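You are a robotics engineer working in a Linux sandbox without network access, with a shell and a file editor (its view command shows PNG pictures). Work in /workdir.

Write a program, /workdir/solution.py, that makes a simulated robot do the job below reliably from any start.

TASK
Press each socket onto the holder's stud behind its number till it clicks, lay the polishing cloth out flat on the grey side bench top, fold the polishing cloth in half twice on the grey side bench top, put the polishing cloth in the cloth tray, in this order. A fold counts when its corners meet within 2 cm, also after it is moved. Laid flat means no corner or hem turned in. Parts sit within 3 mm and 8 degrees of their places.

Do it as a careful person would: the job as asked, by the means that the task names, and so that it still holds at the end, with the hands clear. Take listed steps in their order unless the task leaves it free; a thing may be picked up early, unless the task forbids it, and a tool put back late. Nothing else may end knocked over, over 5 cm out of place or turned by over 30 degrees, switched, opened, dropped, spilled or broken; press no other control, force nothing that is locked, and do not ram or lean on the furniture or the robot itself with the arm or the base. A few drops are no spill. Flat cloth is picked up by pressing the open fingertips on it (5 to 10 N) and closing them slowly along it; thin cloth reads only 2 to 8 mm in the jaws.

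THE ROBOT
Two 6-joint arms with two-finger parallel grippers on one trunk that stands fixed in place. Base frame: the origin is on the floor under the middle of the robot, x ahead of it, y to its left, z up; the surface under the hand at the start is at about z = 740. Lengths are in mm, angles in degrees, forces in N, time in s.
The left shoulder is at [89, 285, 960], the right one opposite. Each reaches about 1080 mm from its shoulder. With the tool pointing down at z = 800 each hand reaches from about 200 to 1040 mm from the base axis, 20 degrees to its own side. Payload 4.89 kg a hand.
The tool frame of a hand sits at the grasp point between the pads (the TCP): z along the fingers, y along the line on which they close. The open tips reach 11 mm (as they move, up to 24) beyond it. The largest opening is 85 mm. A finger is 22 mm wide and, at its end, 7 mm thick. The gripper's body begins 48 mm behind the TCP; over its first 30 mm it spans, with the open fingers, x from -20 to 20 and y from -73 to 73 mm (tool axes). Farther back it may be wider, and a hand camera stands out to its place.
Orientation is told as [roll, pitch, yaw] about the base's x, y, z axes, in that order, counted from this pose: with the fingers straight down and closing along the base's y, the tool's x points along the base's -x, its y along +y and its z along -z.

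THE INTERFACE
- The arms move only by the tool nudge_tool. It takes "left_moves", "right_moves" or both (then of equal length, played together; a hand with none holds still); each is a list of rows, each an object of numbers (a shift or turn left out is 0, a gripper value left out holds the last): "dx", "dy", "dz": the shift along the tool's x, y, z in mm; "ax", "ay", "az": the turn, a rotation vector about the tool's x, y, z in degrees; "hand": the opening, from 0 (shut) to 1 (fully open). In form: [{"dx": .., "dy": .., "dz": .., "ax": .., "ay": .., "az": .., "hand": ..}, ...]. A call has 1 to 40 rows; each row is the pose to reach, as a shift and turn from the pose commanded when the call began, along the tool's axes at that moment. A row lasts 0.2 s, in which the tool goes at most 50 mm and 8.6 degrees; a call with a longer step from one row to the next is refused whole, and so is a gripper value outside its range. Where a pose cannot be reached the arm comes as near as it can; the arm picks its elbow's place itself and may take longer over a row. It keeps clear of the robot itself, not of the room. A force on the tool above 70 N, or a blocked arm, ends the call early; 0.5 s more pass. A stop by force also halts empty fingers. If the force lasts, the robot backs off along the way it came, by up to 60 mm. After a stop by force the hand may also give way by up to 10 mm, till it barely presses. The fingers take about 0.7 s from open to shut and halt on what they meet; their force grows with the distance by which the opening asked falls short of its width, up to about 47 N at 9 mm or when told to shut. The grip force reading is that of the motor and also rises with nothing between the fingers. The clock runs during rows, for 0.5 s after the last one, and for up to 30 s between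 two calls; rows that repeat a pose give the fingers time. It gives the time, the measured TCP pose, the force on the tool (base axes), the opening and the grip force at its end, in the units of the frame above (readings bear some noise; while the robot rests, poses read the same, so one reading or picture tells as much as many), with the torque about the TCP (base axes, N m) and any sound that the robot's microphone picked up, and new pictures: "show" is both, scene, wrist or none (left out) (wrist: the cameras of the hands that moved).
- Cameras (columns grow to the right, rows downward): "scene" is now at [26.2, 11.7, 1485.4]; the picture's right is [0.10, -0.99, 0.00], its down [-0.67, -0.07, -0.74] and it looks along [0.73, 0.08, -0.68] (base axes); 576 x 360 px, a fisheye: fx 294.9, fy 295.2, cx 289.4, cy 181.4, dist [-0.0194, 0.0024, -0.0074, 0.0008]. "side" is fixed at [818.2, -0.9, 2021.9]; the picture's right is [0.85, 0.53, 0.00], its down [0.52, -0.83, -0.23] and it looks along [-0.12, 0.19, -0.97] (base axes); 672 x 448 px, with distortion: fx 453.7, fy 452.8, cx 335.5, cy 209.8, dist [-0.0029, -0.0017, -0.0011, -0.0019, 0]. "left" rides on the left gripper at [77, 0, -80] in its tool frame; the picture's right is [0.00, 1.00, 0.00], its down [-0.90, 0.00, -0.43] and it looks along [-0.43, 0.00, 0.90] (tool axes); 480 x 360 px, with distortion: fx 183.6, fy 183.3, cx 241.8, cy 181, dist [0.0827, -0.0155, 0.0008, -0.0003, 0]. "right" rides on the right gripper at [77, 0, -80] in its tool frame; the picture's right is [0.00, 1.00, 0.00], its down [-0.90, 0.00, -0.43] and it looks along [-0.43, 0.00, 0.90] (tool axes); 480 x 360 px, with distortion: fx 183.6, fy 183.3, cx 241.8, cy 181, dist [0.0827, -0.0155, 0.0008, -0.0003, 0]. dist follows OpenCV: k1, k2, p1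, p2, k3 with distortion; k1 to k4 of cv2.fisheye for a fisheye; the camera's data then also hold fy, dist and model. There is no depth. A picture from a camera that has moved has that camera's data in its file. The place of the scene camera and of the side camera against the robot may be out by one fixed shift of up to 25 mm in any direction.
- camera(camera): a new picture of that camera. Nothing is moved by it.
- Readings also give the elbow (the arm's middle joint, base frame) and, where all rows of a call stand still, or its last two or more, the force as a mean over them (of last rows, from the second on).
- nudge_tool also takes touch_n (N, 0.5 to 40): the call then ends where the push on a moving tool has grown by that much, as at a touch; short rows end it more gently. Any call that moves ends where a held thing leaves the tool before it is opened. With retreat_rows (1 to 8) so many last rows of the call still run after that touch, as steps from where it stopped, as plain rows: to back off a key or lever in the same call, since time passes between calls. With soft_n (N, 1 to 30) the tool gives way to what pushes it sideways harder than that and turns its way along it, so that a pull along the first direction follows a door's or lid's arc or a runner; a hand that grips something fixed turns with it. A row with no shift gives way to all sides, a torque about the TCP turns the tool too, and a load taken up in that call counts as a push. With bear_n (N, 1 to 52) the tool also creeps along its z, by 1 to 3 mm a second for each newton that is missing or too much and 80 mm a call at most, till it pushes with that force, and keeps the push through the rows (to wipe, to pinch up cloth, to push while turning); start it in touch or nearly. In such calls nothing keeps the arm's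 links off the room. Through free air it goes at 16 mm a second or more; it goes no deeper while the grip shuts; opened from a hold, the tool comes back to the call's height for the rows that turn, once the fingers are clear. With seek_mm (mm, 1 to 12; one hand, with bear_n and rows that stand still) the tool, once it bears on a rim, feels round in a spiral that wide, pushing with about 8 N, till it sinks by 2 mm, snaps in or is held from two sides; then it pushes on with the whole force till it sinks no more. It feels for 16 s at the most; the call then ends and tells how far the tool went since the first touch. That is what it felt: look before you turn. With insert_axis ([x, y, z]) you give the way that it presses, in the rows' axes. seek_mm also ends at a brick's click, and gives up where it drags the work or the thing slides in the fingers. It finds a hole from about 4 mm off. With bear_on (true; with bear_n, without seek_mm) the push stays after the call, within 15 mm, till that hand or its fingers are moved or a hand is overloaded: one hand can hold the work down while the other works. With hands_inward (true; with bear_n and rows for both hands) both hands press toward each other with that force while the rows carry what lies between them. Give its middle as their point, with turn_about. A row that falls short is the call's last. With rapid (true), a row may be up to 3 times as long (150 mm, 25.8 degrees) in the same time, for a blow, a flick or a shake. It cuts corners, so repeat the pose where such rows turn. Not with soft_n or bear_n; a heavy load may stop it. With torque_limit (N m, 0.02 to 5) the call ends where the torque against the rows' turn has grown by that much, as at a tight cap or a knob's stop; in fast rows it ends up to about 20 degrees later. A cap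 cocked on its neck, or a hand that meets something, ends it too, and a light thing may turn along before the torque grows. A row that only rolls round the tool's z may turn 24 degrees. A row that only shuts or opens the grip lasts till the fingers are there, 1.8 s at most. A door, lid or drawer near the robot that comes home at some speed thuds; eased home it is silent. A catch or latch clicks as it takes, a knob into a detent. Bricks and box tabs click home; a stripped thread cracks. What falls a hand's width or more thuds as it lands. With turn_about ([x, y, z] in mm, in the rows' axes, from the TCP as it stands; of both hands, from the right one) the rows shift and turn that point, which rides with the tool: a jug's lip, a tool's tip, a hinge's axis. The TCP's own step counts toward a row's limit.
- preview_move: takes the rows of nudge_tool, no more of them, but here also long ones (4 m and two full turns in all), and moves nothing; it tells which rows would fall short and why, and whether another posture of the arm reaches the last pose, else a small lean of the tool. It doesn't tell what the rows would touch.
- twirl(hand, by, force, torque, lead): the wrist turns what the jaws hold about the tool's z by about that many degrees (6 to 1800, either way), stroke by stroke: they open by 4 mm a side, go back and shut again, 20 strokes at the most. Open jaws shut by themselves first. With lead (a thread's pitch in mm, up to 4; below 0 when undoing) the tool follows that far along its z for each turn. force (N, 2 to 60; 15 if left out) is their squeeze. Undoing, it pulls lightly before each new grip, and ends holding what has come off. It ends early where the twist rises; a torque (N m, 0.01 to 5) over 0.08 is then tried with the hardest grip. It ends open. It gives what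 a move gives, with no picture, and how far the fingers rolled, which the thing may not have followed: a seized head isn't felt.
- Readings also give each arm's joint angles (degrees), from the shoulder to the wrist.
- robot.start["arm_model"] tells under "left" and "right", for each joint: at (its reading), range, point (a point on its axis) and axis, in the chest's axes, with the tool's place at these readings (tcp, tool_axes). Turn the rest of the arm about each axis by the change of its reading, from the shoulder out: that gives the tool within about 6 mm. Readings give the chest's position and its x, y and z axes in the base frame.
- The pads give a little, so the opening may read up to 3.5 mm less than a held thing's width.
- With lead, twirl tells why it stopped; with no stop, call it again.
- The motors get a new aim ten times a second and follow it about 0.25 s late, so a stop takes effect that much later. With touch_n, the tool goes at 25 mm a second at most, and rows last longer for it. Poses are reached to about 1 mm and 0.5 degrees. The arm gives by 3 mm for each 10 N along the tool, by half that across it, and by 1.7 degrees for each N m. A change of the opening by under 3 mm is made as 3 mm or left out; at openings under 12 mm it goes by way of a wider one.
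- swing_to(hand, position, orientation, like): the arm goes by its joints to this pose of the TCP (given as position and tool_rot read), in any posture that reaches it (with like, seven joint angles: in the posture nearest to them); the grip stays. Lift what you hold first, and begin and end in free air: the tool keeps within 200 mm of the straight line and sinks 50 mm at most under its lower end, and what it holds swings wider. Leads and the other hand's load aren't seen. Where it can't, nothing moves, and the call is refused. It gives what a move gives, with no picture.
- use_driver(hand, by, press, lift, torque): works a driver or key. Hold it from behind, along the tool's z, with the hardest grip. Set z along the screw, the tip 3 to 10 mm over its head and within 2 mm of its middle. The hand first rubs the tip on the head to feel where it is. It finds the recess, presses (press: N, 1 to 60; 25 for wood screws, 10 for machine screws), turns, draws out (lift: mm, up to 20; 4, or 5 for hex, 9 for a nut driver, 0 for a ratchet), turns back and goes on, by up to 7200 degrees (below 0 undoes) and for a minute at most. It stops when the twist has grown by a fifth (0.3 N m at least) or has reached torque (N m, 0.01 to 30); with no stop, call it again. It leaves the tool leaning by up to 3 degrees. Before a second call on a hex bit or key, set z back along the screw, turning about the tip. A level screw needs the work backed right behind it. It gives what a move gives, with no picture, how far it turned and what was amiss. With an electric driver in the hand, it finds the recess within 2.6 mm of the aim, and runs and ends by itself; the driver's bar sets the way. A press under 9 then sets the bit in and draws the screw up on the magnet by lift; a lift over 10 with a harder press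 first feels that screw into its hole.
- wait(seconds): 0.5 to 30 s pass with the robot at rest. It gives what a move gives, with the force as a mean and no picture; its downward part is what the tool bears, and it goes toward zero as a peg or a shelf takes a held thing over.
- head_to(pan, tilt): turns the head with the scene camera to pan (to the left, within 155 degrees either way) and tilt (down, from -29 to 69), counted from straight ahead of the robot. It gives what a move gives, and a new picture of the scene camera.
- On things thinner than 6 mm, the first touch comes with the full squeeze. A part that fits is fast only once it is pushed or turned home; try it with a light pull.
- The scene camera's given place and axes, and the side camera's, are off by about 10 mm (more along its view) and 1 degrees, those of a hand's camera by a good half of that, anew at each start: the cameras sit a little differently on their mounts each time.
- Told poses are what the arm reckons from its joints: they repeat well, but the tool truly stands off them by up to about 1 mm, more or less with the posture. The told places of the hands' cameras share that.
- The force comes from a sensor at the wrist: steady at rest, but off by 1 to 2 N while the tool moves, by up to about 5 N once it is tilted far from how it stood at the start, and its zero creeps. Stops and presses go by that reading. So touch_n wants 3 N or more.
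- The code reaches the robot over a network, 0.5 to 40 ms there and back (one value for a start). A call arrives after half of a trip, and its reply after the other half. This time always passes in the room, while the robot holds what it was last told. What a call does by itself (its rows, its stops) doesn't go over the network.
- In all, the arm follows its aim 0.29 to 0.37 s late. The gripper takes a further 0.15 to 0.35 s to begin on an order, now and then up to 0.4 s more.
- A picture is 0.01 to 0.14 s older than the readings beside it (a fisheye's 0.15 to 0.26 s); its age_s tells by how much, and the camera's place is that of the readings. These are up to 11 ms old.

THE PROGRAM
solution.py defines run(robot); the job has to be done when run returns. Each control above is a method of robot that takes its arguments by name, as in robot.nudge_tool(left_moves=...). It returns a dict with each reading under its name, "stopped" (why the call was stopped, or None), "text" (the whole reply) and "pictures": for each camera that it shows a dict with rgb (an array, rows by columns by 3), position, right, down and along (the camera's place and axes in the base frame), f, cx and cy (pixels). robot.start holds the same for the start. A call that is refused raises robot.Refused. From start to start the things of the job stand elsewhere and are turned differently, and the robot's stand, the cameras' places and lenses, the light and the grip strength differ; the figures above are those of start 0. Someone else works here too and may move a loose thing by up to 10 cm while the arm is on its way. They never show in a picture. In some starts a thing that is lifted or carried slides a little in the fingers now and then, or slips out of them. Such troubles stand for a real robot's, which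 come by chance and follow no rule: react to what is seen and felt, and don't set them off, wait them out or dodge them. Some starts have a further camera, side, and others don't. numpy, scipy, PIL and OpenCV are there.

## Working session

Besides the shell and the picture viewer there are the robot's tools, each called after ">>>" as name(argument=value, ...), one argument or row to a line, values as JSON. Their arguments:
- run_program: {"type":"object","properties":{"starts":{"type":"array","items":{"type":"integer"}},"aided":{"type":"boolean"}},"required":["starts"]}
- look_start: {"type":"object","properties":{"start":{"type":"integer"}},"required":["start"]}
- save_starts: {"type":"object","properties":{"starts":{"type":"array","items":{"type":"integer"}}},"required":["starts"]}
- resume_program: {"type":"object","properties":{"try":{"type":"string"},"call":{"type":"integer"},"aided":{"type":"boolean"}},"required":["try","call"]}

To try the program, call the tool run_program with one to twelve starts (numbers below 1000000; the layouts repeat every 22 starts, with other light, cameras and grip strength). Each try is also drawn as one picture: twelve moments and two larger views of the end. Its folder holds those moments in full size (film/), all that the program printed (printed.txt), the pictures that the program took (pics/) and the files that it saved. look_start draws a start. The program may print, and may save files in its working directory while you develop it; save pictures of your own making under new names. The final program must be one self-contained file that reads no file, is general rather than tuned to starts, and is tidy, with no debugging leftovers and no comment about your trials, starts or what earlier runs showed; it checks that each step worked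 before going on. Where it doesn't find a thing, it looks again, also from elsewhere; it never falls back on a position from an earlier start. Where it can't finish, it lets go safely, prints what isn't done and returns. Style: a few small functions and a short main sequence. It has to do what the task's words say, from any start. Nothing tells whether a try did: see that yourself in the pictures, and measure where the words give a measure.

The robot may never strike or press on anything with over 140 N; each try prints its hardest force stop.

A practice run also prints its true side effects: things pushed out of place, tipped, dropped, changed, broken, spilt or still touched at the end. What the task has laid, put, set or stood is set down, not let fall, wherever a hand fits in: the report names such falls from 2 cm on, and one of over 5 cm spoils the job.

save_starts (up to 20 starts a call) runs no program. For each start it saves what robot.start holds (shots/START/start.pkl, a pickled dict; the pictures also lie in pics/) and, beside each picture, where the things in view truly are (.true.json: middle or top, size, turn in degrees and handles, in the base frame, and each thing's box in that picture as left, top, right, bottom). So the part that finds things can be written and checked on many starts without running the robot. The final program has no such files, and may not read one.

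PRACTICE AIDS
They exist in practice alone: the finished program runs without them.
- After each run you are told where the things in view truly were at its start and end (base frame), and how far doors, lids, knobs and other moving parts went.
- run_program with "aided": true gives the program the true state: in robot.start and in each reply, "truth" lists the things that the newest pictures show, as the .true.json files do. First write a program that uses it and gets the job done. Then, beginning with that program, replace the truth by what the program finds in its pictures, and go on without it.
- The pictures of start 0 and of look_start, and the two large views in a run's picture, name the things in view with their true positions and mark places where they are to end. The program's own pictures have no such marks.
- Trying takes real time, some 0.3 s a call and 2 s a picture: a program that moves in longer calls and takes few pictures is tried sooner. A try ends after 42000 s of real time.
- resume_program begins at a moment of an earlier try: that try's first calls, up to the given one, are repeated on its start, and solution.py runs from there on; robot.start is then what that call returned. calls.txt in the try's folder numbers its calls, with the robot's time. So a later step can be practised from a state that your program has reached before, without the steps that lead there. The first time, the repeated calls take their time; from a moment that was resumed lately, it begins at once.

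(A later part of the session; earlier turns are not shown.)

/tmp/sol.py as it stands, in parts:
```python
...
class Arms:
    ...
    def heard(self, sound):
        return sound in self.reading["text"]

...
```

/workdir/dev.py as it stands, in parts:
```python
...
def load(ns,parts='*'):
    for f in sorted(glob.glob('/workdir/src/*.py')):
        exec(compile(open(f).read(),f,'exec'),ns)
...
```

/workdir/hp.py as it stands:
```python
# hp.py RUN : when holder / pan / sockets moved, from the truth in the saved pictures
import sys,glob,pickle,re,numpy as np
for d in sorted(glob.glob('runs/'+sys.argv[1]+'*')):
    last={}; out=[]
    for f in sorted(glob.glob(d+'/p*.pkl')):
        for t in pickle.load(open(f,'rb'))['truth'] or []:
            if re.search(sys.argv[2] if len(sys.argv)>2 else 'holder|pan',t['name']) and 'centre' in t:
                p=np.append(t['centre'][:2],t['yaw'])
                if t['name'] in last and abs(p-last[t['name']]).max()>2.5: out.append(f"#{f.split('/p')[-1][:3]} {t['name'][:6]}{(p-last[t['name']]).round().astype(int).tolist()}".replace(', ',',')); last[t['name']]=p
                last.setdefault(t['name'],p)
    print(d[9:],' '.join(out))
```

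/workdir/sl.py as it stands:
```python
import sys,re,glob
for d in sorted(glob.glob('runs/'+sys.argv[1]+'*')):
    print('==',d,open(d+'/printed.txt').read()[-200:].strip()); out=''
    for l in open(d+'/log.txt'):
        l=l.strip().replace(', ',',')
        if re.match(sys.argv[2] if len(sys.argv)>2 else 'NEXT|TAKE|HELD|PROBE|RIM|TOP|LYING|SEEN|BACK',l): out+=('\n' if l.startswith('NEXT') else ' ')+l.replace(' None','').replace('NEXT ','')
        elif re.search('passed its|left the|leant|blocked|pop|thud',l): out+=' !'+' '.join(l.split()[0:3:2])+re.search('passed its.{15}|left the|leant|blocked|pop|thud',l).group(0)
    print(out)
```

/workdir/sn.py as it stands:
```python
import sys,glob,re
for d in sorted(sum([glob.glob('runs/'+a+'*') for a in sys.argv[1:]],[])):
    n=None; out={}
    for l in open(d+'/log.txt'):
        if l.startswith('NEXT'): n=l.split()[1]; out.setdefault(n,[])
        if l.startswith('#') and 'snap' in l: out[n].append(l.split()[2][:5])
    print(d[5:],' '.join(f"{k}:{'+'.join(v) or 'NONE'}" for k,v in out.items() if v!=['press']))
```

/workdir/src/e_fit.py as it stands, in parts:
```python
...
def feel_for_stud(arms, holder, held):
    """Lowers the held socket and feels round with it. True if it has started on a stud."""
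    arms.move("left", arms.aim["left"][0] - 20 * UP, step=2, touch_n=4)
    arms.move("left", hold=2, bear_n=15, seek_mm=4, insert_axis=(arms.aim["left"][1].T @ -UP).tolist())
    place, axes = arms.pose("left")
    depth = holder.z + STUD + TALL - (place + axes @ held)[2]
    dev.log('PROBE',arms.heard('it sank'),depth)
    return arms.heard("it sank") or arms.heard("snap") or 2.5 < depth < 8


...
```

>>> run_program(
  starts=[44,45,46,47,48,49,50,51,52,53],
  aided=true,
)

```text
start 44: the program ran to its end; ended at 895 s after 466 calls; force stops 0; side effects: none; picture: runs/054_start44/film.png
truly, at the start (base frame, mm): ten millimetre socket middle [620.0, 449.0, 763.0], turned -90.0 degrees; eleven millimetre socket middle [680.0, 425.0, 763.0], turned -53.0 degrees; twelve millimetre socket middle [620.0, 303.0, 763.0], turned -16.0 degrees; thirteen millimetre socket middle [680.0, 328.0, 763.0], turned 21.0 degrees; fourteen millimetre socket middle [680.0, 522.0, 763.0], turned 58.0 degrees; fifteen millimetre socket middle [620.0, 352.0, 763.0], turned 95.0 degrees; seventeen millimetre socket middle [680.0, 376.0, 763.0], turned 132.0 degrees; nineteen millimetre socket middle [620.0, 400.0, 763.0], turned 169.0 degrees; twenty-one millimetre socket middle [680.0, 473.0, 763.0], turned -154.0 degrees; twenty-two millimetre socket middle [620.0, 497.0, 763.0], turned -117.0 degrees; twenty-four millimetre socket middle [680.0, 279.0, 763.0], turned -80.0 degrees; polishing cloth middle [750.0, 10.0, 762.0], its own corners [[759.0, 138.0, 741.0], [739.0, 18.0, 741.0], [696.0, -113.0, 747.0], [755.0, -94.0, 783.0]], 19% lying open; grey side bench top top [863.0, 95.0, 740.0], turned -90.0 degrees; cloth tray inside top [719.0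, -251.0, 744.0], turned -113.0 degrees; draining pan middle [650.0, 400.0, 746.0], turned -90.0 degrees; socket holder middle [820.0, 375.0, 751.0], turned -90.0 degrees
truly, at the end (base frame, mm): ten millimetre socket middle [860.0, 480.0, 771.0], turned -90.0 degrees; eleven millimetre socket middle [860.0, 438.0, 771.0], turned -53.0 degrees; twelve millimetre socket middle [860.0, 396.0, 771.0], turned -16.0 degrees; thirteen millimetre socket middle [860.0, 354.0, 771.0], turned 21.0 degrees; fourteen millimetre socket middle [860.0, 312.0, 771.0], turned 59.0 degrees; fifteen millimetre socket middle [859.0, 270.0, 771.0], turned 95.0 degrees; seventeen millimetre socket middle [798.0, 477.0, 771.0], turned 132.0 degrees; nineteen millimetre socket middle [798.0, 426.0, 771.0], turned 169.0 degrees; twenty-one millimetre socket middle [798.0, 375.0, 771.0], turned -154.0 degrees; twenty-two millimetre socket middle [798.0, 324.0, 771.0], turned -117.0 degrees; twenty-four millimetre socket middle [797.0, 273.0, 771.0], turned -79.0 degrees; polishing cloth middle [725.0, -270.0, 747.0], its own corners [[834.0, -243.0, 749.0], [836.0, -244.0, 751.0], [832.0, -237.0, 750.0], [829.0, -237.0, 752.0]], 27% lying open; grey side bench top top [863.0, 95.0, 740.0], turned -90.0 degrees; cloth tray inside top [716.0, -261.0, 744.0], turned -113.0 degrees; draining pan middle [650.0, 400.0, 746.0], turned -90.0 degrees; cloth tray middle [716.0, -261.0, 757.0], turned -113.0 degrees

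start 45: the program ran to its end; ended at 963 s after 484 calls; force stops 0; side effects: none; picture: runs/054_start45/film.png
truly, at the start (base frame, mm): ten millimetre socket middle [670.0, 499.0, 763.0], turned -90.0 degrees; eleven millimetre socket middle [730.0, 475.0, 763.0], turned -53.0 degrees; twelve millimetre socket middle [670.0, 353.0, 763.0], turned -16.0 degrees; thirteen millimetre socket middle [748.0, 382.0, 755.0], turned 107.0 degrees; fourteen millimetre socket middle [730.0, 572.0, 763.0], turned 58.0 degrees; fifteen millimetre socket middle [670.0, 402.0, 763.0], turned 95.0 degrees; seventeen millimetre socket middle [730.0, 426.0, 763.0], turned 132.0 degrees; nineteen millimetre socket middle [670.0, 450.0, 763.0], turned 169.0 degrees; twenty-one millimetre socket middle [730.0, 523.0, 763.0], turned -154.0 degrees; twenty-two millimetre socket middle [670.0, 547.0, 763.0], turned -117.0 degrees; twenty-four millimetre socket middle [730.0, 329.0, 763.0], turned -80.0 degrees; polishing cloth middle [800.0, 58.0, 760.0], its own corners [[809.0, 188.0, 741.0], [790.0, 68.0, 741.0], [742.0, -65.0, 741.0], [789.0, -46.0, 752.0]], 20% lying open; grey side bench top top [913.0, 145.0, 740.0], turned -90.0 degrees; cloth tray inside top [772.0, -231.0, 744.0], turned -77.0 degrees; draining pan middle [700.0, 450.0, 746.0], turned -90.0 degrees; cloth tray middle [772.0, -231.0, 757.0], turned -77.0 degrees
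truly, at the end (base frame, mm): ten millimetre socket middle [907.0, 528.0, 771.0], turned -91.0 degrees; eleven millimetre socket middle [907.0, 486.0, 771.0], turned -54.0 degrees; twelve millimetre socket middle [906.0, 444.0, 772.0], turned -16.0 degrees; thirteen millimetre socket middle [906.0, 402.0, 771.0], turned -101.0 degrees; fourteen millimetre socket middle [906.0, 360.0, 771.0], turned 58.0 degrees; fifteen millimetre socket middle [906.0, 318.0, 771.0], turned 96.0 degrees; seventeen millimetre socket middle [845.0, 525.0, 771.0], turned 86.0 degrees; nineteen millimetre socket middle [845.0, 474.0, 771.0], turned 168.0 degrees; twenty-one millimetre socket middle [844.0, 423.0, 771.0], turned -154.0 degrees; twenty-two millimetre socket middle [844.0, 372.0, 771.0], turned -118.0 degrees; twenty-four millimetre socket middle [844.0, 321.0, 771.0], turned -80.0 degrees; polishing cloth middle [768.0, -214.0, 747.0], its own corners [[830.0, -126.0, 754.0], [833.0, -126.0, 750.0], [833.0, -119.0, 750.0], [827.0, -117.0, 745.0]], 27% lying open; grey side bench top top [913.0, 145.0, 740.0], turned -90.0 degrees; cloth tray inside top [770.0, -224.0, 744.0], turned -76.0 degrees; draining pan middle [700.0, 450.0, 746.0], turned -90.0 degrees; cloth tray middle [770.0, -224.0, 757.0], turned -76.0 degrees

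start 46: the program ran to its end; ended at 878 s after 439 calls; force stops 0; side effects: none; picture: runs/054_start46/film.png
truly, at the start (base frame, mm): ten millimetre socket middle [620.0, 499.0, 763.0], turned -90.0 degrees; eleven millimetre socket middle [680.0, 475.0, 763.0], turned -53.0 degrees; twelve millimetre socket middle [620.0, 353.0, 763.0], turned -16.0 degrees; thirteen millimetre socket middle [680.0, 378.0, 763.0], turned 21.0 degrees; fourteen millimetre socket middle [680.0, 572.0, 763.0], turned 58.0 degrees; fifteen millimetre socket middle [620.0, 402.0, 763.0], turned 95.0 degrees; seventeen millimetre socket middle [680.0, 426.0, 763.0], turned 132.0 degrees; nineteen millimetre socket middle [620.0, 450.0, 763.0], turned 169.0 degrees; twenty-one millimetre socket middle [680.0, 523.0, 763.0], turned -154.0 degrees; twenty-two millimetre socket middle [620.0, 547.0, 763.0], turned -117.0 degrees; twenty-four millimetre socket middle [680.0, 329.0, 763.0], turned -80.0 degrees; polishing cloth middle [742.0, 70.0, 763.0], its own corners [[759.0, 188.0, 741.0], [739.0, 68.0, 741.0], [687.0, -33.0, 779.0], [702.0, 130.0, 750.0]], 20% lying open; grey side bench top top [863.0, 145.0, 740.0], turned -90.0 degrees; cloth tray inside top [733.0, -155.0, 744.0], turned -94.0 degrees; draining pan middle [650.0, 450.0, 746.0], turned -90.0 degrees; cloth tray middle [733.0, -155.0, 757.0], turned -94.0 degrees
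truly, at the end (base frame, mm): ten millimetre socket middle [857.0, 530.0, 771.0], turned -90.0 degrees; eleven millimetre socket middle [858.0, 488.0, 771.0], turned -53.0 degrees; twelve millimetre socket middle [858.0, 446.0, 771.0], turned -15.0 degrees; thirteen millimetre socket middle [859.0, 404.0, 771.0], turned 21.0 degrees; fourteen millimetre socket middle [859.0, 362.0, 771.0], turned 58.0 degrees; fifteen millimetre socket middle [859.0, 320.0, 771.0], turned 96.0 degrees; seventeen millimetre socket middle [795.0, 526.0, 771.0], turned 133.0 degrees; nineteen millimetre socket middle [796.0, 475.0, 771.0], turned 169.0 degrees; twenty-one millimetre socket middle [796.0, 424.0, 771.0], turned -153.0 degrees; twenty-two millimetre socket middle [797.0, 373.0, 771.0], turned -117.0 degrees; twenty-four millimetre socket middle [797.0, 322.0, 771.0], turned -80.0 degrees; polishing cloth middle [736.0, -161.0, 747.0], its own corners [[820.0, -86.0, 745.0], [816.0, -88.0, 754.0], [822.0, -90.0, 748.0], [821.0, -88.0, 746.0]], 26% lying open; grey side bench top top [863.0, 145.0, 740.0], turned -90.0 degrees; cloth tray inside top [733.0, -158.0, 744.0], turned -94.0 degrees; draining pan middle [650.0, 450.0, 746.0], turned -90.0 degrees; cloth tray middle [733.0, -158.0, 757.0], turned -94.0 degrees

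start 47: the program ran to its end; ended at 886 s after 469 calls; force stops 0; side effects: none; picture: runs/054_start47/film.png
truly, at the start (base frame, mm): ten millimetre socket middle [620.0, 399.0, 763.0], turned -90.0 degrees; eleven millimetre socket middle [680.0, 375.0, 763.0], turned -53.0 degrees; twelve millimetre socket middle [620.0, 253.0, 763.0], turned -16.0 degrees; thirteen millimetre socket middle [680.0, 278.0, 763.0], turned 21.0 degrees; fourteen millimetre socket middle [680.0, 472.0, 763.0], turned 58.0 degrees; fifteen millimetre socket middle [620.0, 302.0, 763.0], turned 95.0 degrees; seventeen millimetre socket middle [680.0, 326.0, 763.0], turned 132.0 degrees; nineteen millimetre socket middle [620.0, 350.0, 763.0], turned 169.0 degrees; twenty-one millimetre socket middle [680.0, 423.0, 763.0], turned -154.0 degrees; twenty-two millimetre socket middle [620.0, 447.0, 763.0], turned -117.0 degrees; twenty-four millimetre socket middle [680.0, 229.0, 763.0], turned -80.0 degrees; polishing cloth middle [750.0, -42.0, 760.0], its own corners [[759.0, 88.0, 741.0], [740.0, -32.0, 741.0], [692.0, -165.0, 741.0], [739.0, -146.0, 752.0]], 20% lying open; grey side bench top top [863.0, 45.0, 740.0], turned -90.0 degrees; cloth tray inside top [737.0, -315.0, 744.0], turned -102.0 degrees; draining pan middle [650.0, 350.0, 746.0], turned -90.0 degrees; cloth tray middle [737.0, -315.0, 757.0], turned -102.0 degrees
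truly, at the end (base frame, mm): ten millimetre socket middle [857.0, 430.0, 771.0], turned -89.0 degrees; eleven millimetre socket middle [858.0, 388.0, 771.0], turned -52.0 degrees; twelve millimetre socket middle [858.0, 346.0, 771.0], turned -12.0 degrees; thirteen millimetre socket middle [858.0, 304.0, 771.0], turned 21.0 degrees; fourteen millimetre socket middle [859.0, 262.0, 771.0], turned 58.0 degrees; fifteen millimetre socket middle [859.0, 220.0, 771.0], turned 95.0 degrees; seventeen millimetre socket middle [795.0, 426.0, 771.0], turned 121.0 degrees; nineteen millimetre socket middle [796.0, 375.0, 771.0], turned 170.0 degrees; twenty-one millimetre socket middle [796.0, 324.0, 771.0], turned -153.0 degrees; twenty-two millimetre socket middle [797.0, 273.0, 771.0], turned -117.0 degrees; twenty-four millimetre socket middle [797.0, 222.0, 771.0], turned -79.0 degrees; polishing cloth middle [748.0, -306.0, 747.0], its own corners [[839.0, -249.0, 755.0], [843.0, -252.0, 753.0], [845.0, -249.0, 752.0], [843.0, -248.0, 745.0]], 26% lying open; grey side bench top top [863.0, 45.0, 740.0], turned -90.0 degrees; cloth tray inside top [739.0, -313.0, 744.0], turned -103.0 degrees; draining pan middle [650.0, 350.0, 746.0], turned -90.0 degrees; cloth tray middle [739.0, -313.0, 757.0], turned -103.0 degrees

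start 48: the program ran to its end; ended at 1405 s after 660 calls; force stops 0; side effects: none; picture: runs/054_start48/film.png
truly, at the start (base frame, mm): ten millimetre socket middle [620.0, 449.0, 763.0], turned -90.0 degrees; eleven millimetre socket middle [680.0, 425.0, 763.0], turned -53.0 degrees; twelve millimetre socket middle [620.0, 303.0, 763.0], turned -16.0 degrees; thirteen millimetre socket middle [680.0, 328.0, 763.0], turned 21.0 degrees; fourteen millimetre socket middle [680.0, 522.0, 763.0], turned 58.0 degrees; fifteen millimetre socket middle [620.0, 352.0, 763.0], turned 95.0 degrees; seventeen millimetre socket middle [680.0, 376.0, 763.0], turned 132.0 degrees; nineteen millimetre socket middle [620.0, 400.0, 763.0], turned 169.0 degrees; twenty-one millimetre socket middle [680.0, 473.0, 763.0], turned -154.0 degrees; twenty-two millimetre socket middle [620.0, 497.0, 763.0], turned -117.0 degrees; twenty-four millimetre socket middle [680.0, 279.0, 763.0], turned -80.0 degrees; polishing cloth middle [750.0, 8.0, 760.0], its own corners [[759.0, 138.0, 741.0], [740.0, 18.0, 741.0], [692.0, -115.0, 741.0], [739.0, -96.0, 752.0]], 20% lying open; grey side bench top top [863.0, 95.0, 740.0], turned -90.0 degrees; cloth tray inside top [718.0, -279.0, 744.0], turned -80.0 degrees; draining pan middle [650.0, 400.0, 746.0], turned -90.0 degrees; cloth tray middle [718.0, -279.0, 757.0], turned -80.0 degrees
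truly, at the end (base frame, mm): ten millimetre socket middle [860.0, 480.0, 771.0], turned -91.0 degrees; eleven millimetre socket middle [860.0, 438.0, 771.0], turned -54.0 degrees; twelve millimetre socket middle [860.0, 396.0, 771.0], turned -16.0 degrees; thirteen millimetre socket middle [860.0, 354.0, 771.0], turned 78.0 degrees; fourteen millimetre socket middle [860.0, 312.0, 771.0], turned 57.0 degrees; fifteen millimetre socket middle [860.0, 270.0, 771.0], turned 95.0 degrees; seventeen millimetre socket middle [798.0, 477.0, 771.0], turned 101.0 degrees; nineteen millimetre socket middle [798.0, 426.0, 771.0], turned 169.0 degrees; twenty-one millimetre socket middle [798.0, 375.0, 771.0], turned -155.0 degrees; twenty-two millimetre socket middle [798.0, 324.0, 771.0], turned -117.0 degrees; twenty-four millimetre socket middle [798.0, 273.0, 771.0], turned -79.0 degrees; polishing cloth middle [723.0, -262.0, 748.0], its own corners [[794.0, -174.0, 745.0], [794.0, -173.0, 746.0], [793.0, -173.0, 748.0], [788.0, -175.0, 758.0]], 26% lying open; grey side bench top top [863.0, 95.0, 740.0], turned -90.0 degrees; cloth tray inside top [718.0, -273.0, 744.0], turned -80.0 degrees; draining pan middle [651.0, 397.0, 746.0], turned -90.0 degrees; cloth tray middle [718.0, -273.0, 757.0], turned -80.0 degrees

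start 49: the program ran to its end; ended at 909 s after 472 calls; force stops 0; side effects: none; picture: runs/054_start49/film.png
truly, at the start (base frame, mm): ten millimetre socket middle [670.0, 499.0, 763.0], turned -90.0 degrees; eleven millimetre socket middle [730.0, 475.0, 763.0], turned -53.0 degrees; twelve millimetre socket middle [670.0, 353.0, 763.0], turned -16.0 degrees; thirteen millimetre socket middle [730.0, 378.0, 763.0], turned 21.0 degrees; fourteen millimetre socket middle [730.0, 572.0, 763.0], turned 58.0 degrees; fifteen millimetre socket middle [670.0, 402.0, 763.0], turned 95.0 degrees; seventeen millimetre socket middle [730.0, 426.0, 763.0], turned 132.0 degrees; nineteen millimetre socket middle [670.0, 450.0, 763.0], turned 169.0 degrees; twenty-one millimetre socket middle [730.0, 523.0, 763.0], turned -154.0 degrees; twenty-two millimetre socket middle [670.0, 547.0, 763.0], turned -117.0 degrees; twenty-four millimetre socket middle [730.0, 329.0, 763.0], turned -80.0 degrees; polishing cloth middle [800.0, 58.0, 760.0], its own corners [[809.0, 188.0, 741.0], [790.0, 68.0, 741.0], [742.0, -65.0, 741.0], [789.0, -46.0, 752.0]], 20% lying open; grey side bench top top [913.0, 145.0, 740.0], turned -90.0 degrees; cloth tray inside top [765.0, -205.0, 744.0], turned -98.0 degrees; cloth tray middle [765.0, -205.0, 757.0], turned -98.0 degrees; draining pan middle [700.0, 450.0, 746.0], turned -90.0 degrees
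truly, at the end (base frame, mm): ten millimetre socket middle [909.0, 529.0, 771.0], turned -90.0 degrees; eleven millimetre socket middle [908.0, 487.0, 771.0], turned -54.0 degrees; twelve millimetre socket middle [908.0, 445.0, 771.0], turned -16.0 degrees; thirteen millimetre socket middle [908.0, 403.0, 771.0], turned 21.0 degrees; fourteen millimetre socket middle [907.0, 361.0, 771.0], turned 57.0 degrees; fifteen millimetre socket middle [907.0, 319.0, 771.0], turned 95.0 degrees; seventeen millimetre socket middle [847.0, 527.0, 771.0], turned 132.0 degrees; nineteen millimetre socket middle [846.0, 476.0, 771.0], turned 169.0 degrees; twenty-one millimetre socket middle [846.0, 425.0, 771.0], turned -154.0 degrees; twenty-two millimetre socket middle [845.0, 374.0, 771.0], turned -117.0 degrees; twenty-four millimetre socket middle [845.0, 323.0, 771.0], turned -80.0 degrees; polishing cloth middle [773.0, -213.0, 748.0], its own corners [[864.0, -151.0, 755.0], [857.0, -151.0, 755.0], [865.0, -143.0, 750.0], [867.0, -147.0, 750.0]], 26% lying open; grey side bench top top [913.0, 145.0, 740.0], turned -90.0 degrees; cloth tray inside top [764.0, -208.0, 744.0], turned -98.0 degrees; draining pan middle [700.0, 450.0, 746.0], turned -90.0 degrees; cloth tray middle [764.0, -208.0, 757.0], turned -98.0 degrees

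start 50: the program ran to its end; ended at 1092 s after 543 calls; force stops 0; side effects: none; picture: runs/054_start50/film.png
truly, at the start (base frame, mm): ten millimetre socket middle [570.0, 399.0, 763.0], turned -90.0 degrees; eleven millimetre socket middle [630.0, 375.0, 763.0], turned -53.0 degrees; twelve millimetre socket middle [570.0, 254.0, 763.0], turned -16.0 degrees; thirteen millimetre socket middle [630.0, 278.0, 763.0], turned 21.0 degrees; fourteen millimetre socket middle [630.0, 472.0, 763.0], turned 58.0 degrees; fifteen millimetre socket middle [570.0, 302.0, 763.0], turned 95.0 degrees; seventeen millimetre socket middle [630.0, 326.0, 763.0], turned 132.0 degrees; nineteen millimetre socket middle [570.0, 351.0, 763.0], turned 169.0 degrees; twenty-one millimetre socket middle [630.0, 423.0, 763.0], turned -154.0 degrees; twenty-two millimetre socket middle [570.0, 448.0, 763.0], turned -117.0 degrees; twenty-four millimetre socket middle [630.0, 229.0, 763.0], turned -80.0 degrees; polishing cloth middle [693.0, -36.0, 763.0], its own corners [[709.0, 88.0, 741.0], [689.0, -32.0, 741.0], [650.0, -165.0, 751.0], [619.0, -71.0, 773.0]], 18% lying open; grey side bench top top [813.0, 45.0, 740.0], turned -90.0 degrees; cloth tray inside top [679.0, -283.0, 744.0], turned -65.0 degrees; draining pan middle [600.0, 350.0, 746.0], turned -90.0 degrees; cloth tray middle [679.0, -283.0, 757.0], turned -65.0 degrees
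truly, at the end (base frame, mm): ten millimetre socket middle [732.0, 399.0, 771.0], turned -137.0 degrees; eleven millimetre socket middle [715.0, 360.0, 771.0], turned -100.0 degrees; twelve millimetre socket middle [699.0, 322.0, 771.0], turned -60.0 degrees; thirteen millimetre socket middle [682.0, 283.0, 771.0], turned -4.0 degrees; fourteen millimetre socket middle [666.0, 245.0, 771.0], turned 12.0 degrees; fifteen millimetre socket middle [649.0, 206.0, 771.0], turned 51.0 degrees; seventeen millimetre socket middle [674.0, 421.0, 771.0], turned 87.0 degrees; nineteen millimetre socket middle [654.0, 374.0, 771.0], turned 123.0 degrees; twenty-one millimetre socket middle [634.0, 327.0, 771.0], turned 160.0 degrees; twenty-two millimetre socket middle [614.0, 280.0, 771.0], turned -167.0 degrees; twenty-four millimetre socket middle [593.0, 233.0, 771.0], turned -126.0 degrees; polishing cloth middle [682.0, -272.0, 748.0], its own corners [[726.0, -166.0, 746.0], [727.0, -173.0, 752.0], [722.0, -173.0, 754.0], [725.0, -166.0, 745.0]], 27% lying open; grey side bench top top [813.0, 45.0, 740.0], turned -90.0 degrees; cloth tray inside top [676.0, -281.0, 744.0], turned -64.0 degrees; socket holder middle [654.0, 318.0, 751.0], turned -113.0 degrees; draining pan middle [537.0, 389.0, 746.0], turned -114.0 degrees

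start 51: the program ran to its end; ended at 858 s after 439 calls; force stops 0; side effects: none; picture: runs/054_start51/film.png
truly, at the start (base frame, mm): ten millimetre socket middle [620.0, 449.0, 763.0], turned -90.0 degrees; eleven millimetre socket middle [680.0, 425.0, 763.0], turned -53.0 degrees; twelve millimetre socket middle [620.0, 303.0, 763.0], turned -16.0 degrees; thirteen millimetre socket middle [680.0, 328.0, 763.0], turned 21.0 degrees; fourteen millimetre socket middle [680.0, 522.0, 763.0], turned 58.0 degrees; fifteen millimetre socket middle [620.0, 352.0, 763.0], turned 95.0 degrees; seventeen millimetre socket middle [680.0, 376.0, 763.0], turned 132.0 degrees; nineteen millimetre socket middle [620.0, 400.0, 763.0], turned 169.0 degrees; twenty-one millimetre socket middle [680.0, 473.0, 763.0], turned -154.0 degrees; twenty-two millimetre socket middle [620.0, 497.0, 763.0], turned -117.0 degrees; twenty-four millimetre socket middle [680.0, 279.0, 763.0], turned -80.0 degrees; polishing cloth middle [750.0, 8.0, 760.0], its own corners [[759.0, 138.0, 741.0], [740.0, 18.0, 741.0], [692.0, -115.0, 741.0], [739.0, -96.0, 752.0]], 20% lying open; grey side bench top top [863.0, 95.0, 740.0], turned -90.0 degrees; cloth tray inside top [722.0, -279.0, 744.0], turned -103.0 degrees; draining pan middle [650.0, 400.0, 746.0], turned -90.0 degrees; socket holder middle [820.0, 375.0, 751.0], turned -90.0 degrees
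truly, at the end (base frame, mm): ten millimetre socket middle [858.0, 478.0, 771.0], turned -89.0 degrees; eleven millimetre socket middle [859.0, 436.0, 771.0], turned -53.0 degrees; twelve millimetre socket middle [859.0, 394.0, 771.0], turned -15.0 degrees; thirteen millimetre socket middle [859.0, 352.0, 771.0], turned 21.0 degrees; fourteen millimetre socket middle [860.0, 310.0, 771.0], turned 58.0 degrees; fifteen millimetre socket middle [860.0, 268.0, 771.0], turned 95.0 degrees; seventeen millimetre socket middle [796.0, 474.0, 771.0], turned 132.0 degrees; nineteen millimetre socket middle [797.0, 423.0, 771.0], turned 170.0 degrees; twenty-one millimetre socket middle [797.0, 372.0, 771.0], turned -153.0 degrees; twenty-two millimetre socket middle [797.0, 321.0, 771.0], turned -117.0 degrees; twenty-four millimetre socket middle [798.0, 270.0, 771.0], turned -79.0 degrees; polishing cloth middle [718.0, -290.0, 748.0], its own corners [[814.0, -229.0, 745.0], [805.0, -229.0, 758.0], [815.0, -237.0, 752.0], [816.0, -231.0, 746.0]], 26% lying open; grey side bench top top [863.0, 95.0, 740.0], turned -90.0 degrees; cloth tray inside top [722.0, -287.0, 744.0], turned -103.0 degrees; draining pan middle [650.0, 400.0, 746.0], turned -90.0 degrees; cloth tray middle [722.0, -287.0, 757.0], turned -103.0 degrees

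start 52: the program ran to its end; ended at 880 s after 436 calls; force stops 0; side effects: none; picture: runs/054_start52/film.png
truly, at the start (base frame, mm): ten millimetre socket middle [570.0, 399.0, 763.0], turned -90.0 degrees; eleven millimetre socket middle [630.0, 375.0, 763.0], turned -53.0 degrees; twelve millimetre socket middle [570.0, 254.0, 763.0], turned -16.0 degrees; thirteen millimetre socket middle [630.0, 278.0, 763.0], turned 21.0 degrees; fourteen millimetre socket middle [630.0, 472.0, 763.0], turned 58.0 degrees; fifteen millimetre socket middle [570.0, 302.0, 763.0], turned 95.0 degrees; seventeen millimetre socket middle [630.0, 326.0, 763.0], turned 132.0 degrees; nineteen millimetre socket middle [570.0, 351.0, 763.0], turned 169.0 degrees; twenty-one millimetre socket middle [630.0, 423.0, 763.0], turned -154.0 degrees; twenty-two millimetre socket middle [570.0, 448.0, 763.0], turned -117.0 degrees; twenty-four millimetre socket middle [630.0, 229.0, 763.0], turned -80.0 degrees; polishing cloth middle [700.0, -42.0, 760.0], its own corners [[709.0, 88.0, 741.0], [689.0, -32.0, 741.0], [641.0, -165.0, 741.0], [686.0, -144.0, 753.0]], 20% lying open; grey side bench top top [813.0, 45.0, 740.0], turned -90.0 degrees; cloth tray inside top [674.0, -311.0, 744.0], turned -59.0 degrees; draining pan middle [600.0, 350.0, 746.0], turned -90.0 degrees; cloth tray middle [674.0, -311.0, 757.0], turned -59.0 degrees
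truly, at the end (base frame, mm): ten millimetre socket middle [807.0, 430.0, 771.0], turned -89.0 degrees; eleven millimetre socket middle [808.0, 388.0, 771.0], turned -52.0 degrees; twelve millimetre socket middle [808.0, 346.0, 771.0], turned -15.0 degrees; thirteen millimetre socket middle [809.0, 304.0, 771.0], turned 16.0 degrees; fourteen millimetre socket middle [809.0, 262.0, 771.0], turned 57.0 degrees; fifteen millimetre socket middle [810.0, 220.0, 771.0], turned 96.0 degrees; seventeen millimetre socket middle [745.0, 426.0, 771.0], turned 133.0 degrees; nineteen millimetre socket middle [746.0, 375.0, 771.0], turned 170.0 degrees; twenty-one millimetre socket middle [747.0, 324.0, 771.0], turned -153.0 degrees; twenty-two millimetre socket middle [747.0, 273.0, 771.0], turned -117.0 degrees; twenty-four millimetre socket middle [748.0, 222.0, 771.0], turned -79.0 degrees; polishing cloth middle [667.0, -309.0, 748.0], its own corners [[698.0, -196.0, 745.0], [691.0, -207.0, 754.0], [701.0, -207.0, 749.0], [698.0, -200.0, 747.0]], 27% lying open; grey side bench top top [813.0, 45.0, 740.0], turned -90.0 degrees; cloth tray inside top [671.0, -310.0, 744.0], turned -58.0 degrees; draining pan middle [600.0, 350.0, 746.0], turned -90.0 degrees; cloth tray middle [671.0, -310.0, 757.0], turned -58.0 degrees

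start 53: the program ran to its end; ended at 912 s after 457 calls; force stops 0; side effects: none; picture: runs/054_start53/film.png
truly, at the start (base frame, mm): ten millimetre socket middle [620.0, 399.0, 763.0], turned -90.0 degrees; eleven millimetre socket middle [680.0, 375.0, 763.0], turned -53.0 degrees; twelve millimetre socket middle [620.0, 253.0, 763.0], turned -16.0 degrees; thirteen millimetre socket middle [680.0, 278.0, 763.0], turned 21.0 degrees; fourteen millimetre socket middle [680.0, 472.0, 763.0], turned 58.0 degrees; fifteen millimetre socket middle [620.0, 302.0, 763.0], turned 95.0 degrees; seventeen millimetre socket middle [680.0, 326.0, 763.0], turned 132.0 degrees; nineteen millimetre socket middle [620.0, 350.0, 763.0], turned 169.0 degrees; twenty-one millimetre socket middle [680.0, 423.0, 763.0], turned -154.0 degrees; twenty-two millimetre socket middle [620.0, 447.0, 763.0], turned -117.0 degrees; twenty-four millimetre socket middle [680.0, 229.0, 763.0], turned -80.0 degrees; polishing cloth middle [740.0, -29.0, 763.0], its own corners [[759.0, 88.0, 741.0], [738.0, -32.0, 741.0], [682.0, -153.0, 762.0], [704.0, 32.0, 745.0]], 22% lying open; grey side bench top top [863.0, 45.0, 740.0], turned -90.0 degrees; cloth tray inside top [712.0, -270.0, 744.0], turned -64.0 degrees; draining pan middle [650.0, 350.0, 746.0], turned -90.0 degrees; socket holder middle [820.0, 325.0, 751.0], turned -90.0 degrees
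truly, at the end (base frame, mm): ten millimetre socket middle [858.0, 429.0, 771.0], turned -90.0 degrees; eleven millimetre socket middle [858.0, 387.0, 771.0], turned -52.0 degrees; twelve millimetre socket middle [858.0, 345.0, 771.0], turned -16.0 degrees; thirteen millimetre socket middle [859.0, 303.0, 771.0], turned 22.0 degrees; fourteen millimetre socket middle [859.0, 261.0, 771.0], turned 58.0 degrees; fifteen millimetre socket middle [859.0, 219.0, 771.0], turned 96.0 degrees; seventeen millimetre socket middle [796.0, 426.0, 771.0], turned 132.0 degrees; nineteen millimetre socket middle [796.0, 375.0, 771.0], turned 169.0 degrees; twenty-one millimetre socket middle [797.0, 324.0, 771.0], turned -154.0 degrees; twenty-two millimetre socket middle [797.0, 273.0, 771.0], turned -117.0 degrees; twenty-four millimetre socket middle [797.0, 222.0, 771.0], turned -80.0 degrees; polishing cloth middle [724.0, -277.0, 748.0], its own corners [[773.0, -171.0, 747.0], [761.0, -175.0, 750.0], [759.0, -176.0, 751.0], [769.0, -172.0, 745.0]], 27% lying open; grey side bench top top [863.0, 45.0, 740.0], turned -90.0 degrees; cloth tray inside top [713.0, -278.0, 744.0], turned -65.0 degrees; draining pan middle [650.0, 350.0, 746.0], turned -90.0 degrees; cloth tray middle [713.0, -278.0, 757.0], turned -65.0 degrees
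```

```bash
cd /workdir; sed -i "s/for f in sorted(glob.glob(d+'\/p\*.pkl')):/for f in sorted(glob.glob(d+'\/p*.pkl'),key=lambda f:int(f.split('\/p')[-1].split('_')[0])):/" hp.py; python hp.py 054; python sl.py 054_start50 'NEXT|HELD|PROBE|RIM|TOP|LYING|SEEN|BACK' | cut -c1-260; python sn.py 054; cat runs/054*/printed.txt
```

```text
start44 
start45 #091 socket[-3,-2,0]
start46 
start47 
start48 #286 draini[1,-3,0]
start49 
start50 #049 socket[-117,-5,-23] #049 draini[-63,39,-24]
start51 #091 socket[-1,-3,0]
start52 
start53 
== runs/054_start50 

13 [629.8,277.4,782.7] HELD [-0.0,0.1,-0.0] PROBE False 8.2 BACK 21.9
13 [628.9,278.1,790.7] HELD [-0.0,-0.1,-0.0] PROBE True 6.6 RIM 7 [-1.1,-0.3] 91.8 TOP True [0.2,0.1,-0.5] [0.6,0.0,5.1]
14 [612.7,487.6,782.7] HELD [-0.0,-0.1,-0.0] PROBE True 4.6 RIM 8 [-1.2,0.9] 85.5 TOP True [-0.6,0.1,-0.2] [-0.4,0.4,5.3]
11 [574.0,398.7,782.7] HELD [0.3,0.1,0.2] PROBE True 5.5 RIM 5 [-1.4,0.4] 91.6 TOP True [-1.8,0.0,-0.7] [-3.2,0.4,5.6]
10 [529.1,445.1,782.7] HELD [-0.2,-0.2,-0.1] PROBE True 5.9 RIM 4 [-0.0,0.2] 91.9 TOP True [-0.8,-0.0,-0.3] [-3.2,-0.5,7.0]
15 [490.8,355.3,782.7] BACK 21.9
12 [471.4,310.9,782.7] HELD [0.1,0.2,0.0] PROBE True 5.4 RIM 6 [-1.8,0.3] 87.2 TOP True [-0.3,0.1,-0.4] [-0.5,0.8,5.2]
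21 [593.6,443.5,782.7] BACK 28.5
17 [554.9,354.1,782.7] HELD [-0.0,-0.0,-0.0] PROBE True 5.4 RIM 6 [-1.7,-1.6] 84.8 TOP True [0.1,0.0,0.0] [0.1,0.2,5.5]
22 [548.1,489.9,782.7] !#259 grip_atleant HELD [-0.3,0.1,-0.1] PROBE True 4.7 RIM 8 [-2.7,0.7] 80.0 TOP True [-0.5,0.1,-0.2] [-2.7,0.0,6.1]
24 [517.5,264.4,782.7] HELD [0.1,0.0,0.0] PROBE True 3.7 RIM 9 [-0.8,-1.3] 68.6 TOP True [-0.7,0.0,0.1] [0.5,-0.3,3.5]
19 [510.0,400.4,782.7] HELD [-0.2,0.5,-0.1] PROBE True 4.5 RIM 4 [-0.5,-1.2] 79.7 TOP True [-0.5,-0.1,-0.4] [0.4,0.5,4.6]
15 [489.9,356.2,782.7] HELD [0.3,0.1,0.1] PROBE True 5.9 RIM 5 [-0.5,0.0] 91.1 TOP True [0.2,-0.2,-0.4] [-2.7,0.9,6.2]
21 [592.3,444.4,782.7] HELD [0.1,0.2,0.0] PROBE True 5.1 RIM 3 [-0.5,-0.1] 77.4 TOP True [-0.6,0.2,-0.4] [0.2,-0.1,5.4]
054_start44 
054_start45 
054_start46 
054_start47 
054_start48 19:feel_
054_start49 
054_start50 
054_start51 
054_start52 
054_start53 
```

```bash
cd /workdir; python cs.py 054 2>&1 | cut -c1-330 | head -70
```

```text
start44 t 894.5 529.8 248.6 FLAT(4) 
   g[1.5,1.5] d[10.8,7.5] ex[3,-1,1,0] fl[2,2] C[6,336,5,333,337,332] 
   g[2.4,2.4] d[10.5,12.2] ex[1,5,4,-1] fl[2,4] C[4,5,4,7,6,7] 
   g[5.2,5.6] <443 travel out of reach> <444 travel out of reach> <445 travel out of reach> STOWED [10.3,-7.4] ex[0,-6,-4,-2] fl[4,3] C[3,8,4,8,6,10] DONE
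start45 t 962.6 580.7 297.1 <372 pinch left the tool> FLAT(3) 
   g[1.6,1.6] d[14.8,10.0] ex[4,0,-2,1] fl[4,3] C[3,329,8,333,330,332] 
   g[2.3,2.3] d[14.6,9.2] ex[1,1,4,2] fl[2,3] C[2,4,7,9,5,7] 
   g[4.0,5.2] <469 travel out of reach> <470 travel out of reach> <471 travel out of reach> STOWED [-0.1,7.0] ex[0,-4,0,1] fl[4,5] C[5,7,8,13,9,12] DONE
start46 t 878.2 529.5 298.8 FLAT(3) 
   g[1.7,1.7] d[14.6,10.3] ex[3,0,-2,0] fl[3,3] C[335,7,330,5,335,330] 
   g[2.3,2.3] d[16.9,16.3] ex[3,-1,-2,-2] fl[1,3] C[7,4,5,3,5,6] 
   g[6.4,6.1] <424 travel out of reach> <425 travel out of reach> STOWED [1.6,-6.2] ex[-1,-5,-4,-1] fl[3,2] C[10,8,3,3,6,9] DONE
start47 t 886.4 <195 carry left the tool> 529.0 199.2 FLAT(3) 
   g[1.7,1.7] d[13.1,9.9] ex[4,0,-2,0] fl[2,3] C[6,330,6,331,330,331] 
   g[2.4,2.4] d[12.8,12.0] ex[2,-1,1,0] fl[2,3] C[2,2,9,9,3,7] 
   g[6.1,4.8] <454 travel out of reach> <455 travel out of reach> <456 travel out of reach> STOWED [6.2,3.9] ex[0,-6,-8,-2] fl[3,2] C[5,3,7,11,6,9] DONE
start48 t 1404.7 <39 carry left the tool> 531.3 248.0 miss <420 pinch left the tool> miss FLAT(3) 
   g[1.6,1.6] d[13.3,12.0] ex[5,-4,-1,1] fl[4,4] C[10,332,16,333,329,336] 
   g[4.0,2.0] d[25.6,14.9] ex[11,-2,43,7] fl[15,38] C[8,81,15,89,82,88] REDO the cloth's corners do not meet miss FLAT(3) 
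   g[1.6,1.6] d[10.6,16.3] ex[4,-2,-4,-2] fl[4,3] C[6,331,6,333,335,329] 
   g[2.4,2.4] d[12.4,15.6] ex[2,-3,1,-1] fl[2,2] C[4,4,5,8,4,7] 
   g[4.4,5.2] <645 travel out of reach> <646 travel out of reach> STOWED [4.4,4.7] ex[0,-4,-4,-2] fl[4,2] C[2,2,10,13,4,12] DONE
start49 t 909.2 578.6 300.1 miss <334 pinch left the tool> miss FLAT(4) 
   g[1.8,1.8] d[11.4,12.9] ex[4,-3,-4,1] fl[4,4] C[6,328,3,333,333,328] 
   g[2.4,3.5] d[13.6,9.2] ex[0,1,3,3] fl[1,3] C[5,9,8,4,9,9] 
   g[4.9,4.9] <457 travel out of reach> <458 travel out of reach> <459 travel out of reach> STOWED [8.7,-8.3] ex[0,-5,-6,-3] fl[4,3] C[7,12,5,7,10,11] DONE
start50 t 1091.6 <259 grip_at leant on something,up to 46> 477.0 178.0 FLAT(4) 
   g[1.5,1.5] d[15.7,10.2] ex[6,-2,-7,-3] fl[4,4] C[328,6,330,5,333,325] 
   g[2.4,2.4] d[17.7,11.0] ex[1,-1,2,2] fl[3,2] C[7,2,10,8,8,8] 
   g[4.5,5.1] <528 travel out of reach> <529 travel out of reach> <530 travel out of reach> STOWED [8.0,1.6] ex[0,-7,2,-3] fl[2,2] C[9,5,12,1,11,9] DONE
start51 t 858.0 529.1 247.3 FLAT(3) 
   g[1.6,1.6] d[12.7,8.6] ex[3,1,-5,-2] fl[4,4] C[330,8,330,5,334,326] 
   g[2.4,2.4] d[14.3,16.2] ex[3,-2,-1,-1] fl[3,2] C[5,7,8,2,9,5] 
   g[6.4,5.2] <424 travel out of reach> <425 travel out of reach> <426 travel out of reach> STOWED [-4.2,-9.3] ex[-1,-5,-3,-3] fl[5,3] C[15,14,9,3,11,16] DONE
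start52 t 880.1 478.9 198.2 FLAT(3) 
   g[1.5,1.5] d[10.9,8.8] ex[4,-1,-2,0] fl[2,4] C[328,13,331,5,335,324] 
   g[2.2,2.2] d[11.9,12.4] ex[1,0,2,1] fl[3,2] C[11,9,8,5,12,7] 
   g[6.3,4.1] <421 travel out of reach> <422 travel out of reach> <423 travel out of reach> STOWED [-3.5,-1.0] ex[0,-4,1,-4] fl[4,5] C[17,11,8,5,13,13] DONE
start53 t 912.4 529.9 199.9 FLAT(4) 
   g[1.5,1.5] d[11.5,9.7] ex[4,-3,-2,2] fl[3,4] C[330,4,333,5,333,330] 
   g[2.4,2.4] d[16.6,13.1] ex[2,1,-1,-2] fl[2,3] C[8,4,5,8,6,5] 
   g[6.0,5.2] <442 travel out of reach> <443 travel out of reach> <444 travel out of reach> STOWED [11.3,-7.9] ex[0,-5,-6,-1] fl[3,3] C[13,3,13,5,16,10] DONE
```

```bash
cd /workdir; grep -E '^#(4[1-8]) ' runs/054_start50/log.txt | cut -c1-400; grep -E '^#(25[89]|260) ' runs/054_start50/log.txt | cut -c1-300; grep -h '^PROBE' runs/049*/log.txt runs/05[034]*/log.txt | awk '{print $(NF-1), $NF}' | python -c "
import sys,numpy as np
R=[l.split() for l in sys.stdin]
for k in ('True','False'):
    v=np.sort([float(b) for a,b in R if a==k and b not in('True','False')]); print(k,len(v),v if k=='False' else (v[:12],v[-12:]))"; grep -h "feel_for_stud" runs/049*/log.txt runs/05[034]*/log.txt | grep seek_mm | sed 's/.*first touch: \[[^]]*\]//; s/.*insert_axis=\[[^]]*\]//; s/row [0-9]*//; s/; the commanded.*//' | cut -c1-140 | sort | uniq -c
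```

```text
#41 nudge_ carry t=66.1 (3s) L[809.5,297.3,804.0] r[0,28,-90] F[-0.1,-0.6,1.0] g21.9/44 
#42 nudge_ feel_for_stud t=68.1 (2s) L[809.7,297.5,794.5] r[0,28,-90] F[0.9,-0.6,0.3] g21.9/43 touch_n=4 stopped in row 7 (left hand): the force on the tool changed by as much as was asked; the commanded pose now lies on the row's line, as far along as the tool got
#43 nudge_ feel_for_stud t=85.4 (25s) L[809.5,297.6,789.4] r[1,28,-88] F[0.6,0.0,8.3] g21.9/44 bear_n=15 seek_mm=4 insert_axis=[-0.4694715627858908, -5.551115123125783e-17, 0.882947592858927] the left tool went since the first touch: [-0.4, 0.1, -4.1]
#44 nudge_ carry t=88.2 (10s) L[629.0,272.3,800.8] r[0,28,-90] F[0.2,-0.7,1.2] g21.9/44 
#45 nudge_ set_down t=90.3 (3s) L[629.0,272.3,787.4] r[0,28,-90] F[1.1,-0.4,2.8] g21.9/44 touch_n=4 stopped in row 8 (left hand): the force on the tool changed by as much as was asked; the commanded pose now lies on the row's line, as far along as the tool got
#46 nudge_ let_go t=91.6 (1s) L[629.0,272.4,787.4] r[0,28,-90] F[0.5,-0.5,1.8] g32.7/0 
#47 nudge_ let_go t=92.9 (1s) L[629.1,272.4,852.4] r[0,28,-90] F[0.3,-0.3,1.0] g32.7/0 
#48 nudge_ travel t=96.2 (2s) L[770.0,324.5,932.7] r[0,0,0] F[-0.3,-0.6,-0.5] g85.2/0 
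#258 nudge_ grip_at t=473.6 (3s) L[548.0,484.1,815.1] r[-1,28,-91] F[-0.4,-0.4,1.6] g41.7/0 
#259 nudge_ grip_at t=476.7 (3s) L[549.5,471.8,785.9] r[-1,28,-91] F[0.1,-0.1,1.7] g41.7/0 touch_n=6 the left forearm leant on something, up to 46 N | stops so far: 1 | stopped in row 8 (left hand): the arm was blocked; the commanded pose is now the measured one
#260 nudge_ grip_at t=478.0 (2s) L[549.5,471.5,786.0] r[0,28,-90] F[0.1,0.1,2.2] g29.7/44 stops so far: 1
True 304 (array([1.5, 1.9, 2.2, 2.3, 2.3, 2.4, 2.4, 2.5, 2.6, 2.6, 2.9, 3. ]), array([7.6, 7.6, 7.6, 7.9, 8.3, 8.8, 9.1, 9.2, 9.5, 9.6, 9.7, 9.8]))
False 11 [5.  5.2 5.2 5.3 5.3 5.9 6.6 6.7 7.5 7.9 8.2]
     13 
      2  | hardest press of base, trunk or arm so far: 65 N | stops so far: 1 | stopped in  (left hand): it sank and bears again, or is held from tw
      7  | heard: snap | stopped in  (left hand): it sank and bears again, or is held from two sides
      1  | heard: snap | stops so far: 1, the hardest at 70 N | stopped in  (left hand): it sank and bears again, or is held from two sides
    355  | stopped in  (left hand): it sank and bears again, or is held from two sides
      5  | stops so far: 1 | stopped in  (left hand): it sank and bears again, or is held from two sides
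      4  | stops so far: 1, the hardest at 70 N
     29  | stops so far: 1, the hardest at 70 N | stopped in  (left hand): it sank and bears again, or is held from two sides
```

```bash
cd /workdir; python - <<'EOF'
s=open('src/e_fit.py').read()
a='''    return arms.heard("it sank") or arms.heard("snap") or 2.5 < depth < 8
'''
assert a in s
s=s.replace(a,'''    return arms.heard("it sank") or depth > 1.5
''')
open('src/e_fit.py','w').write(s)
EOF
ls shots | head -30 | tr '\n' ' '; cat > t20.py <<'EOF'
import pickle,numpy as np,dev,glob
dev.load(globals())
from scipy.optimize import least_squares
S=pickle.load(open(sorted(glob.glob('shots/*/start.pkl'))[0],'rb')); M=S['arm_model']['left']
if __name__=='__main__': print(M, S['left_joint angles'])
EOF
python t20.py
```

```text
0 1 10 11 12 13 14 15 16 17 18 19 2 20 21 22 23 3 4 5 6 7 8 9 {'at': [-11.93, -11.91, 0.01, 116.88, 104.98, 90.02, -11.93], 'range': [[-170.0, 170.0], [-95.0, 112.0], [0.0, 0.0], [2.0, 164.0], [-66.0, 273.0], [-170.0, 170.0], [-175.0, 175.0]], 'point': [[60.0, 420.0, 0.0], [88.5, 285.0, 0.0], [88.5, 285.0, 0.0], [-24.4, 395.0, 415.9], [346.2, 473.3, 314.6], [372.4, 349.0, 314.6], [470.3, 369.7, 214.6]], 'axis': [[0.0, 0.0, -1.0], [-0.2066, 0.9784, 0.0], [0.0, 0.0, 0.0], [-0.2066, 0.9784, 0.0], [0.2066, -0.9784, 0.0], [0.9784, 0.2066, 0.0003], [-0.0002, -0.0004, 1.0]], 'slides': [False, False, False, False, False, False, False], 'tcp': [470.3, 369.8, 72.6], 'tool_axes': [[-1.0, 0.0001, -0.0002], [0.0001, 1.0, 0.0004], [0.0002, 0.0004, -1.0]]} [-11.9, -11.9, 0.0, 116.9, 105.0, 90.0, -11.9]
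```

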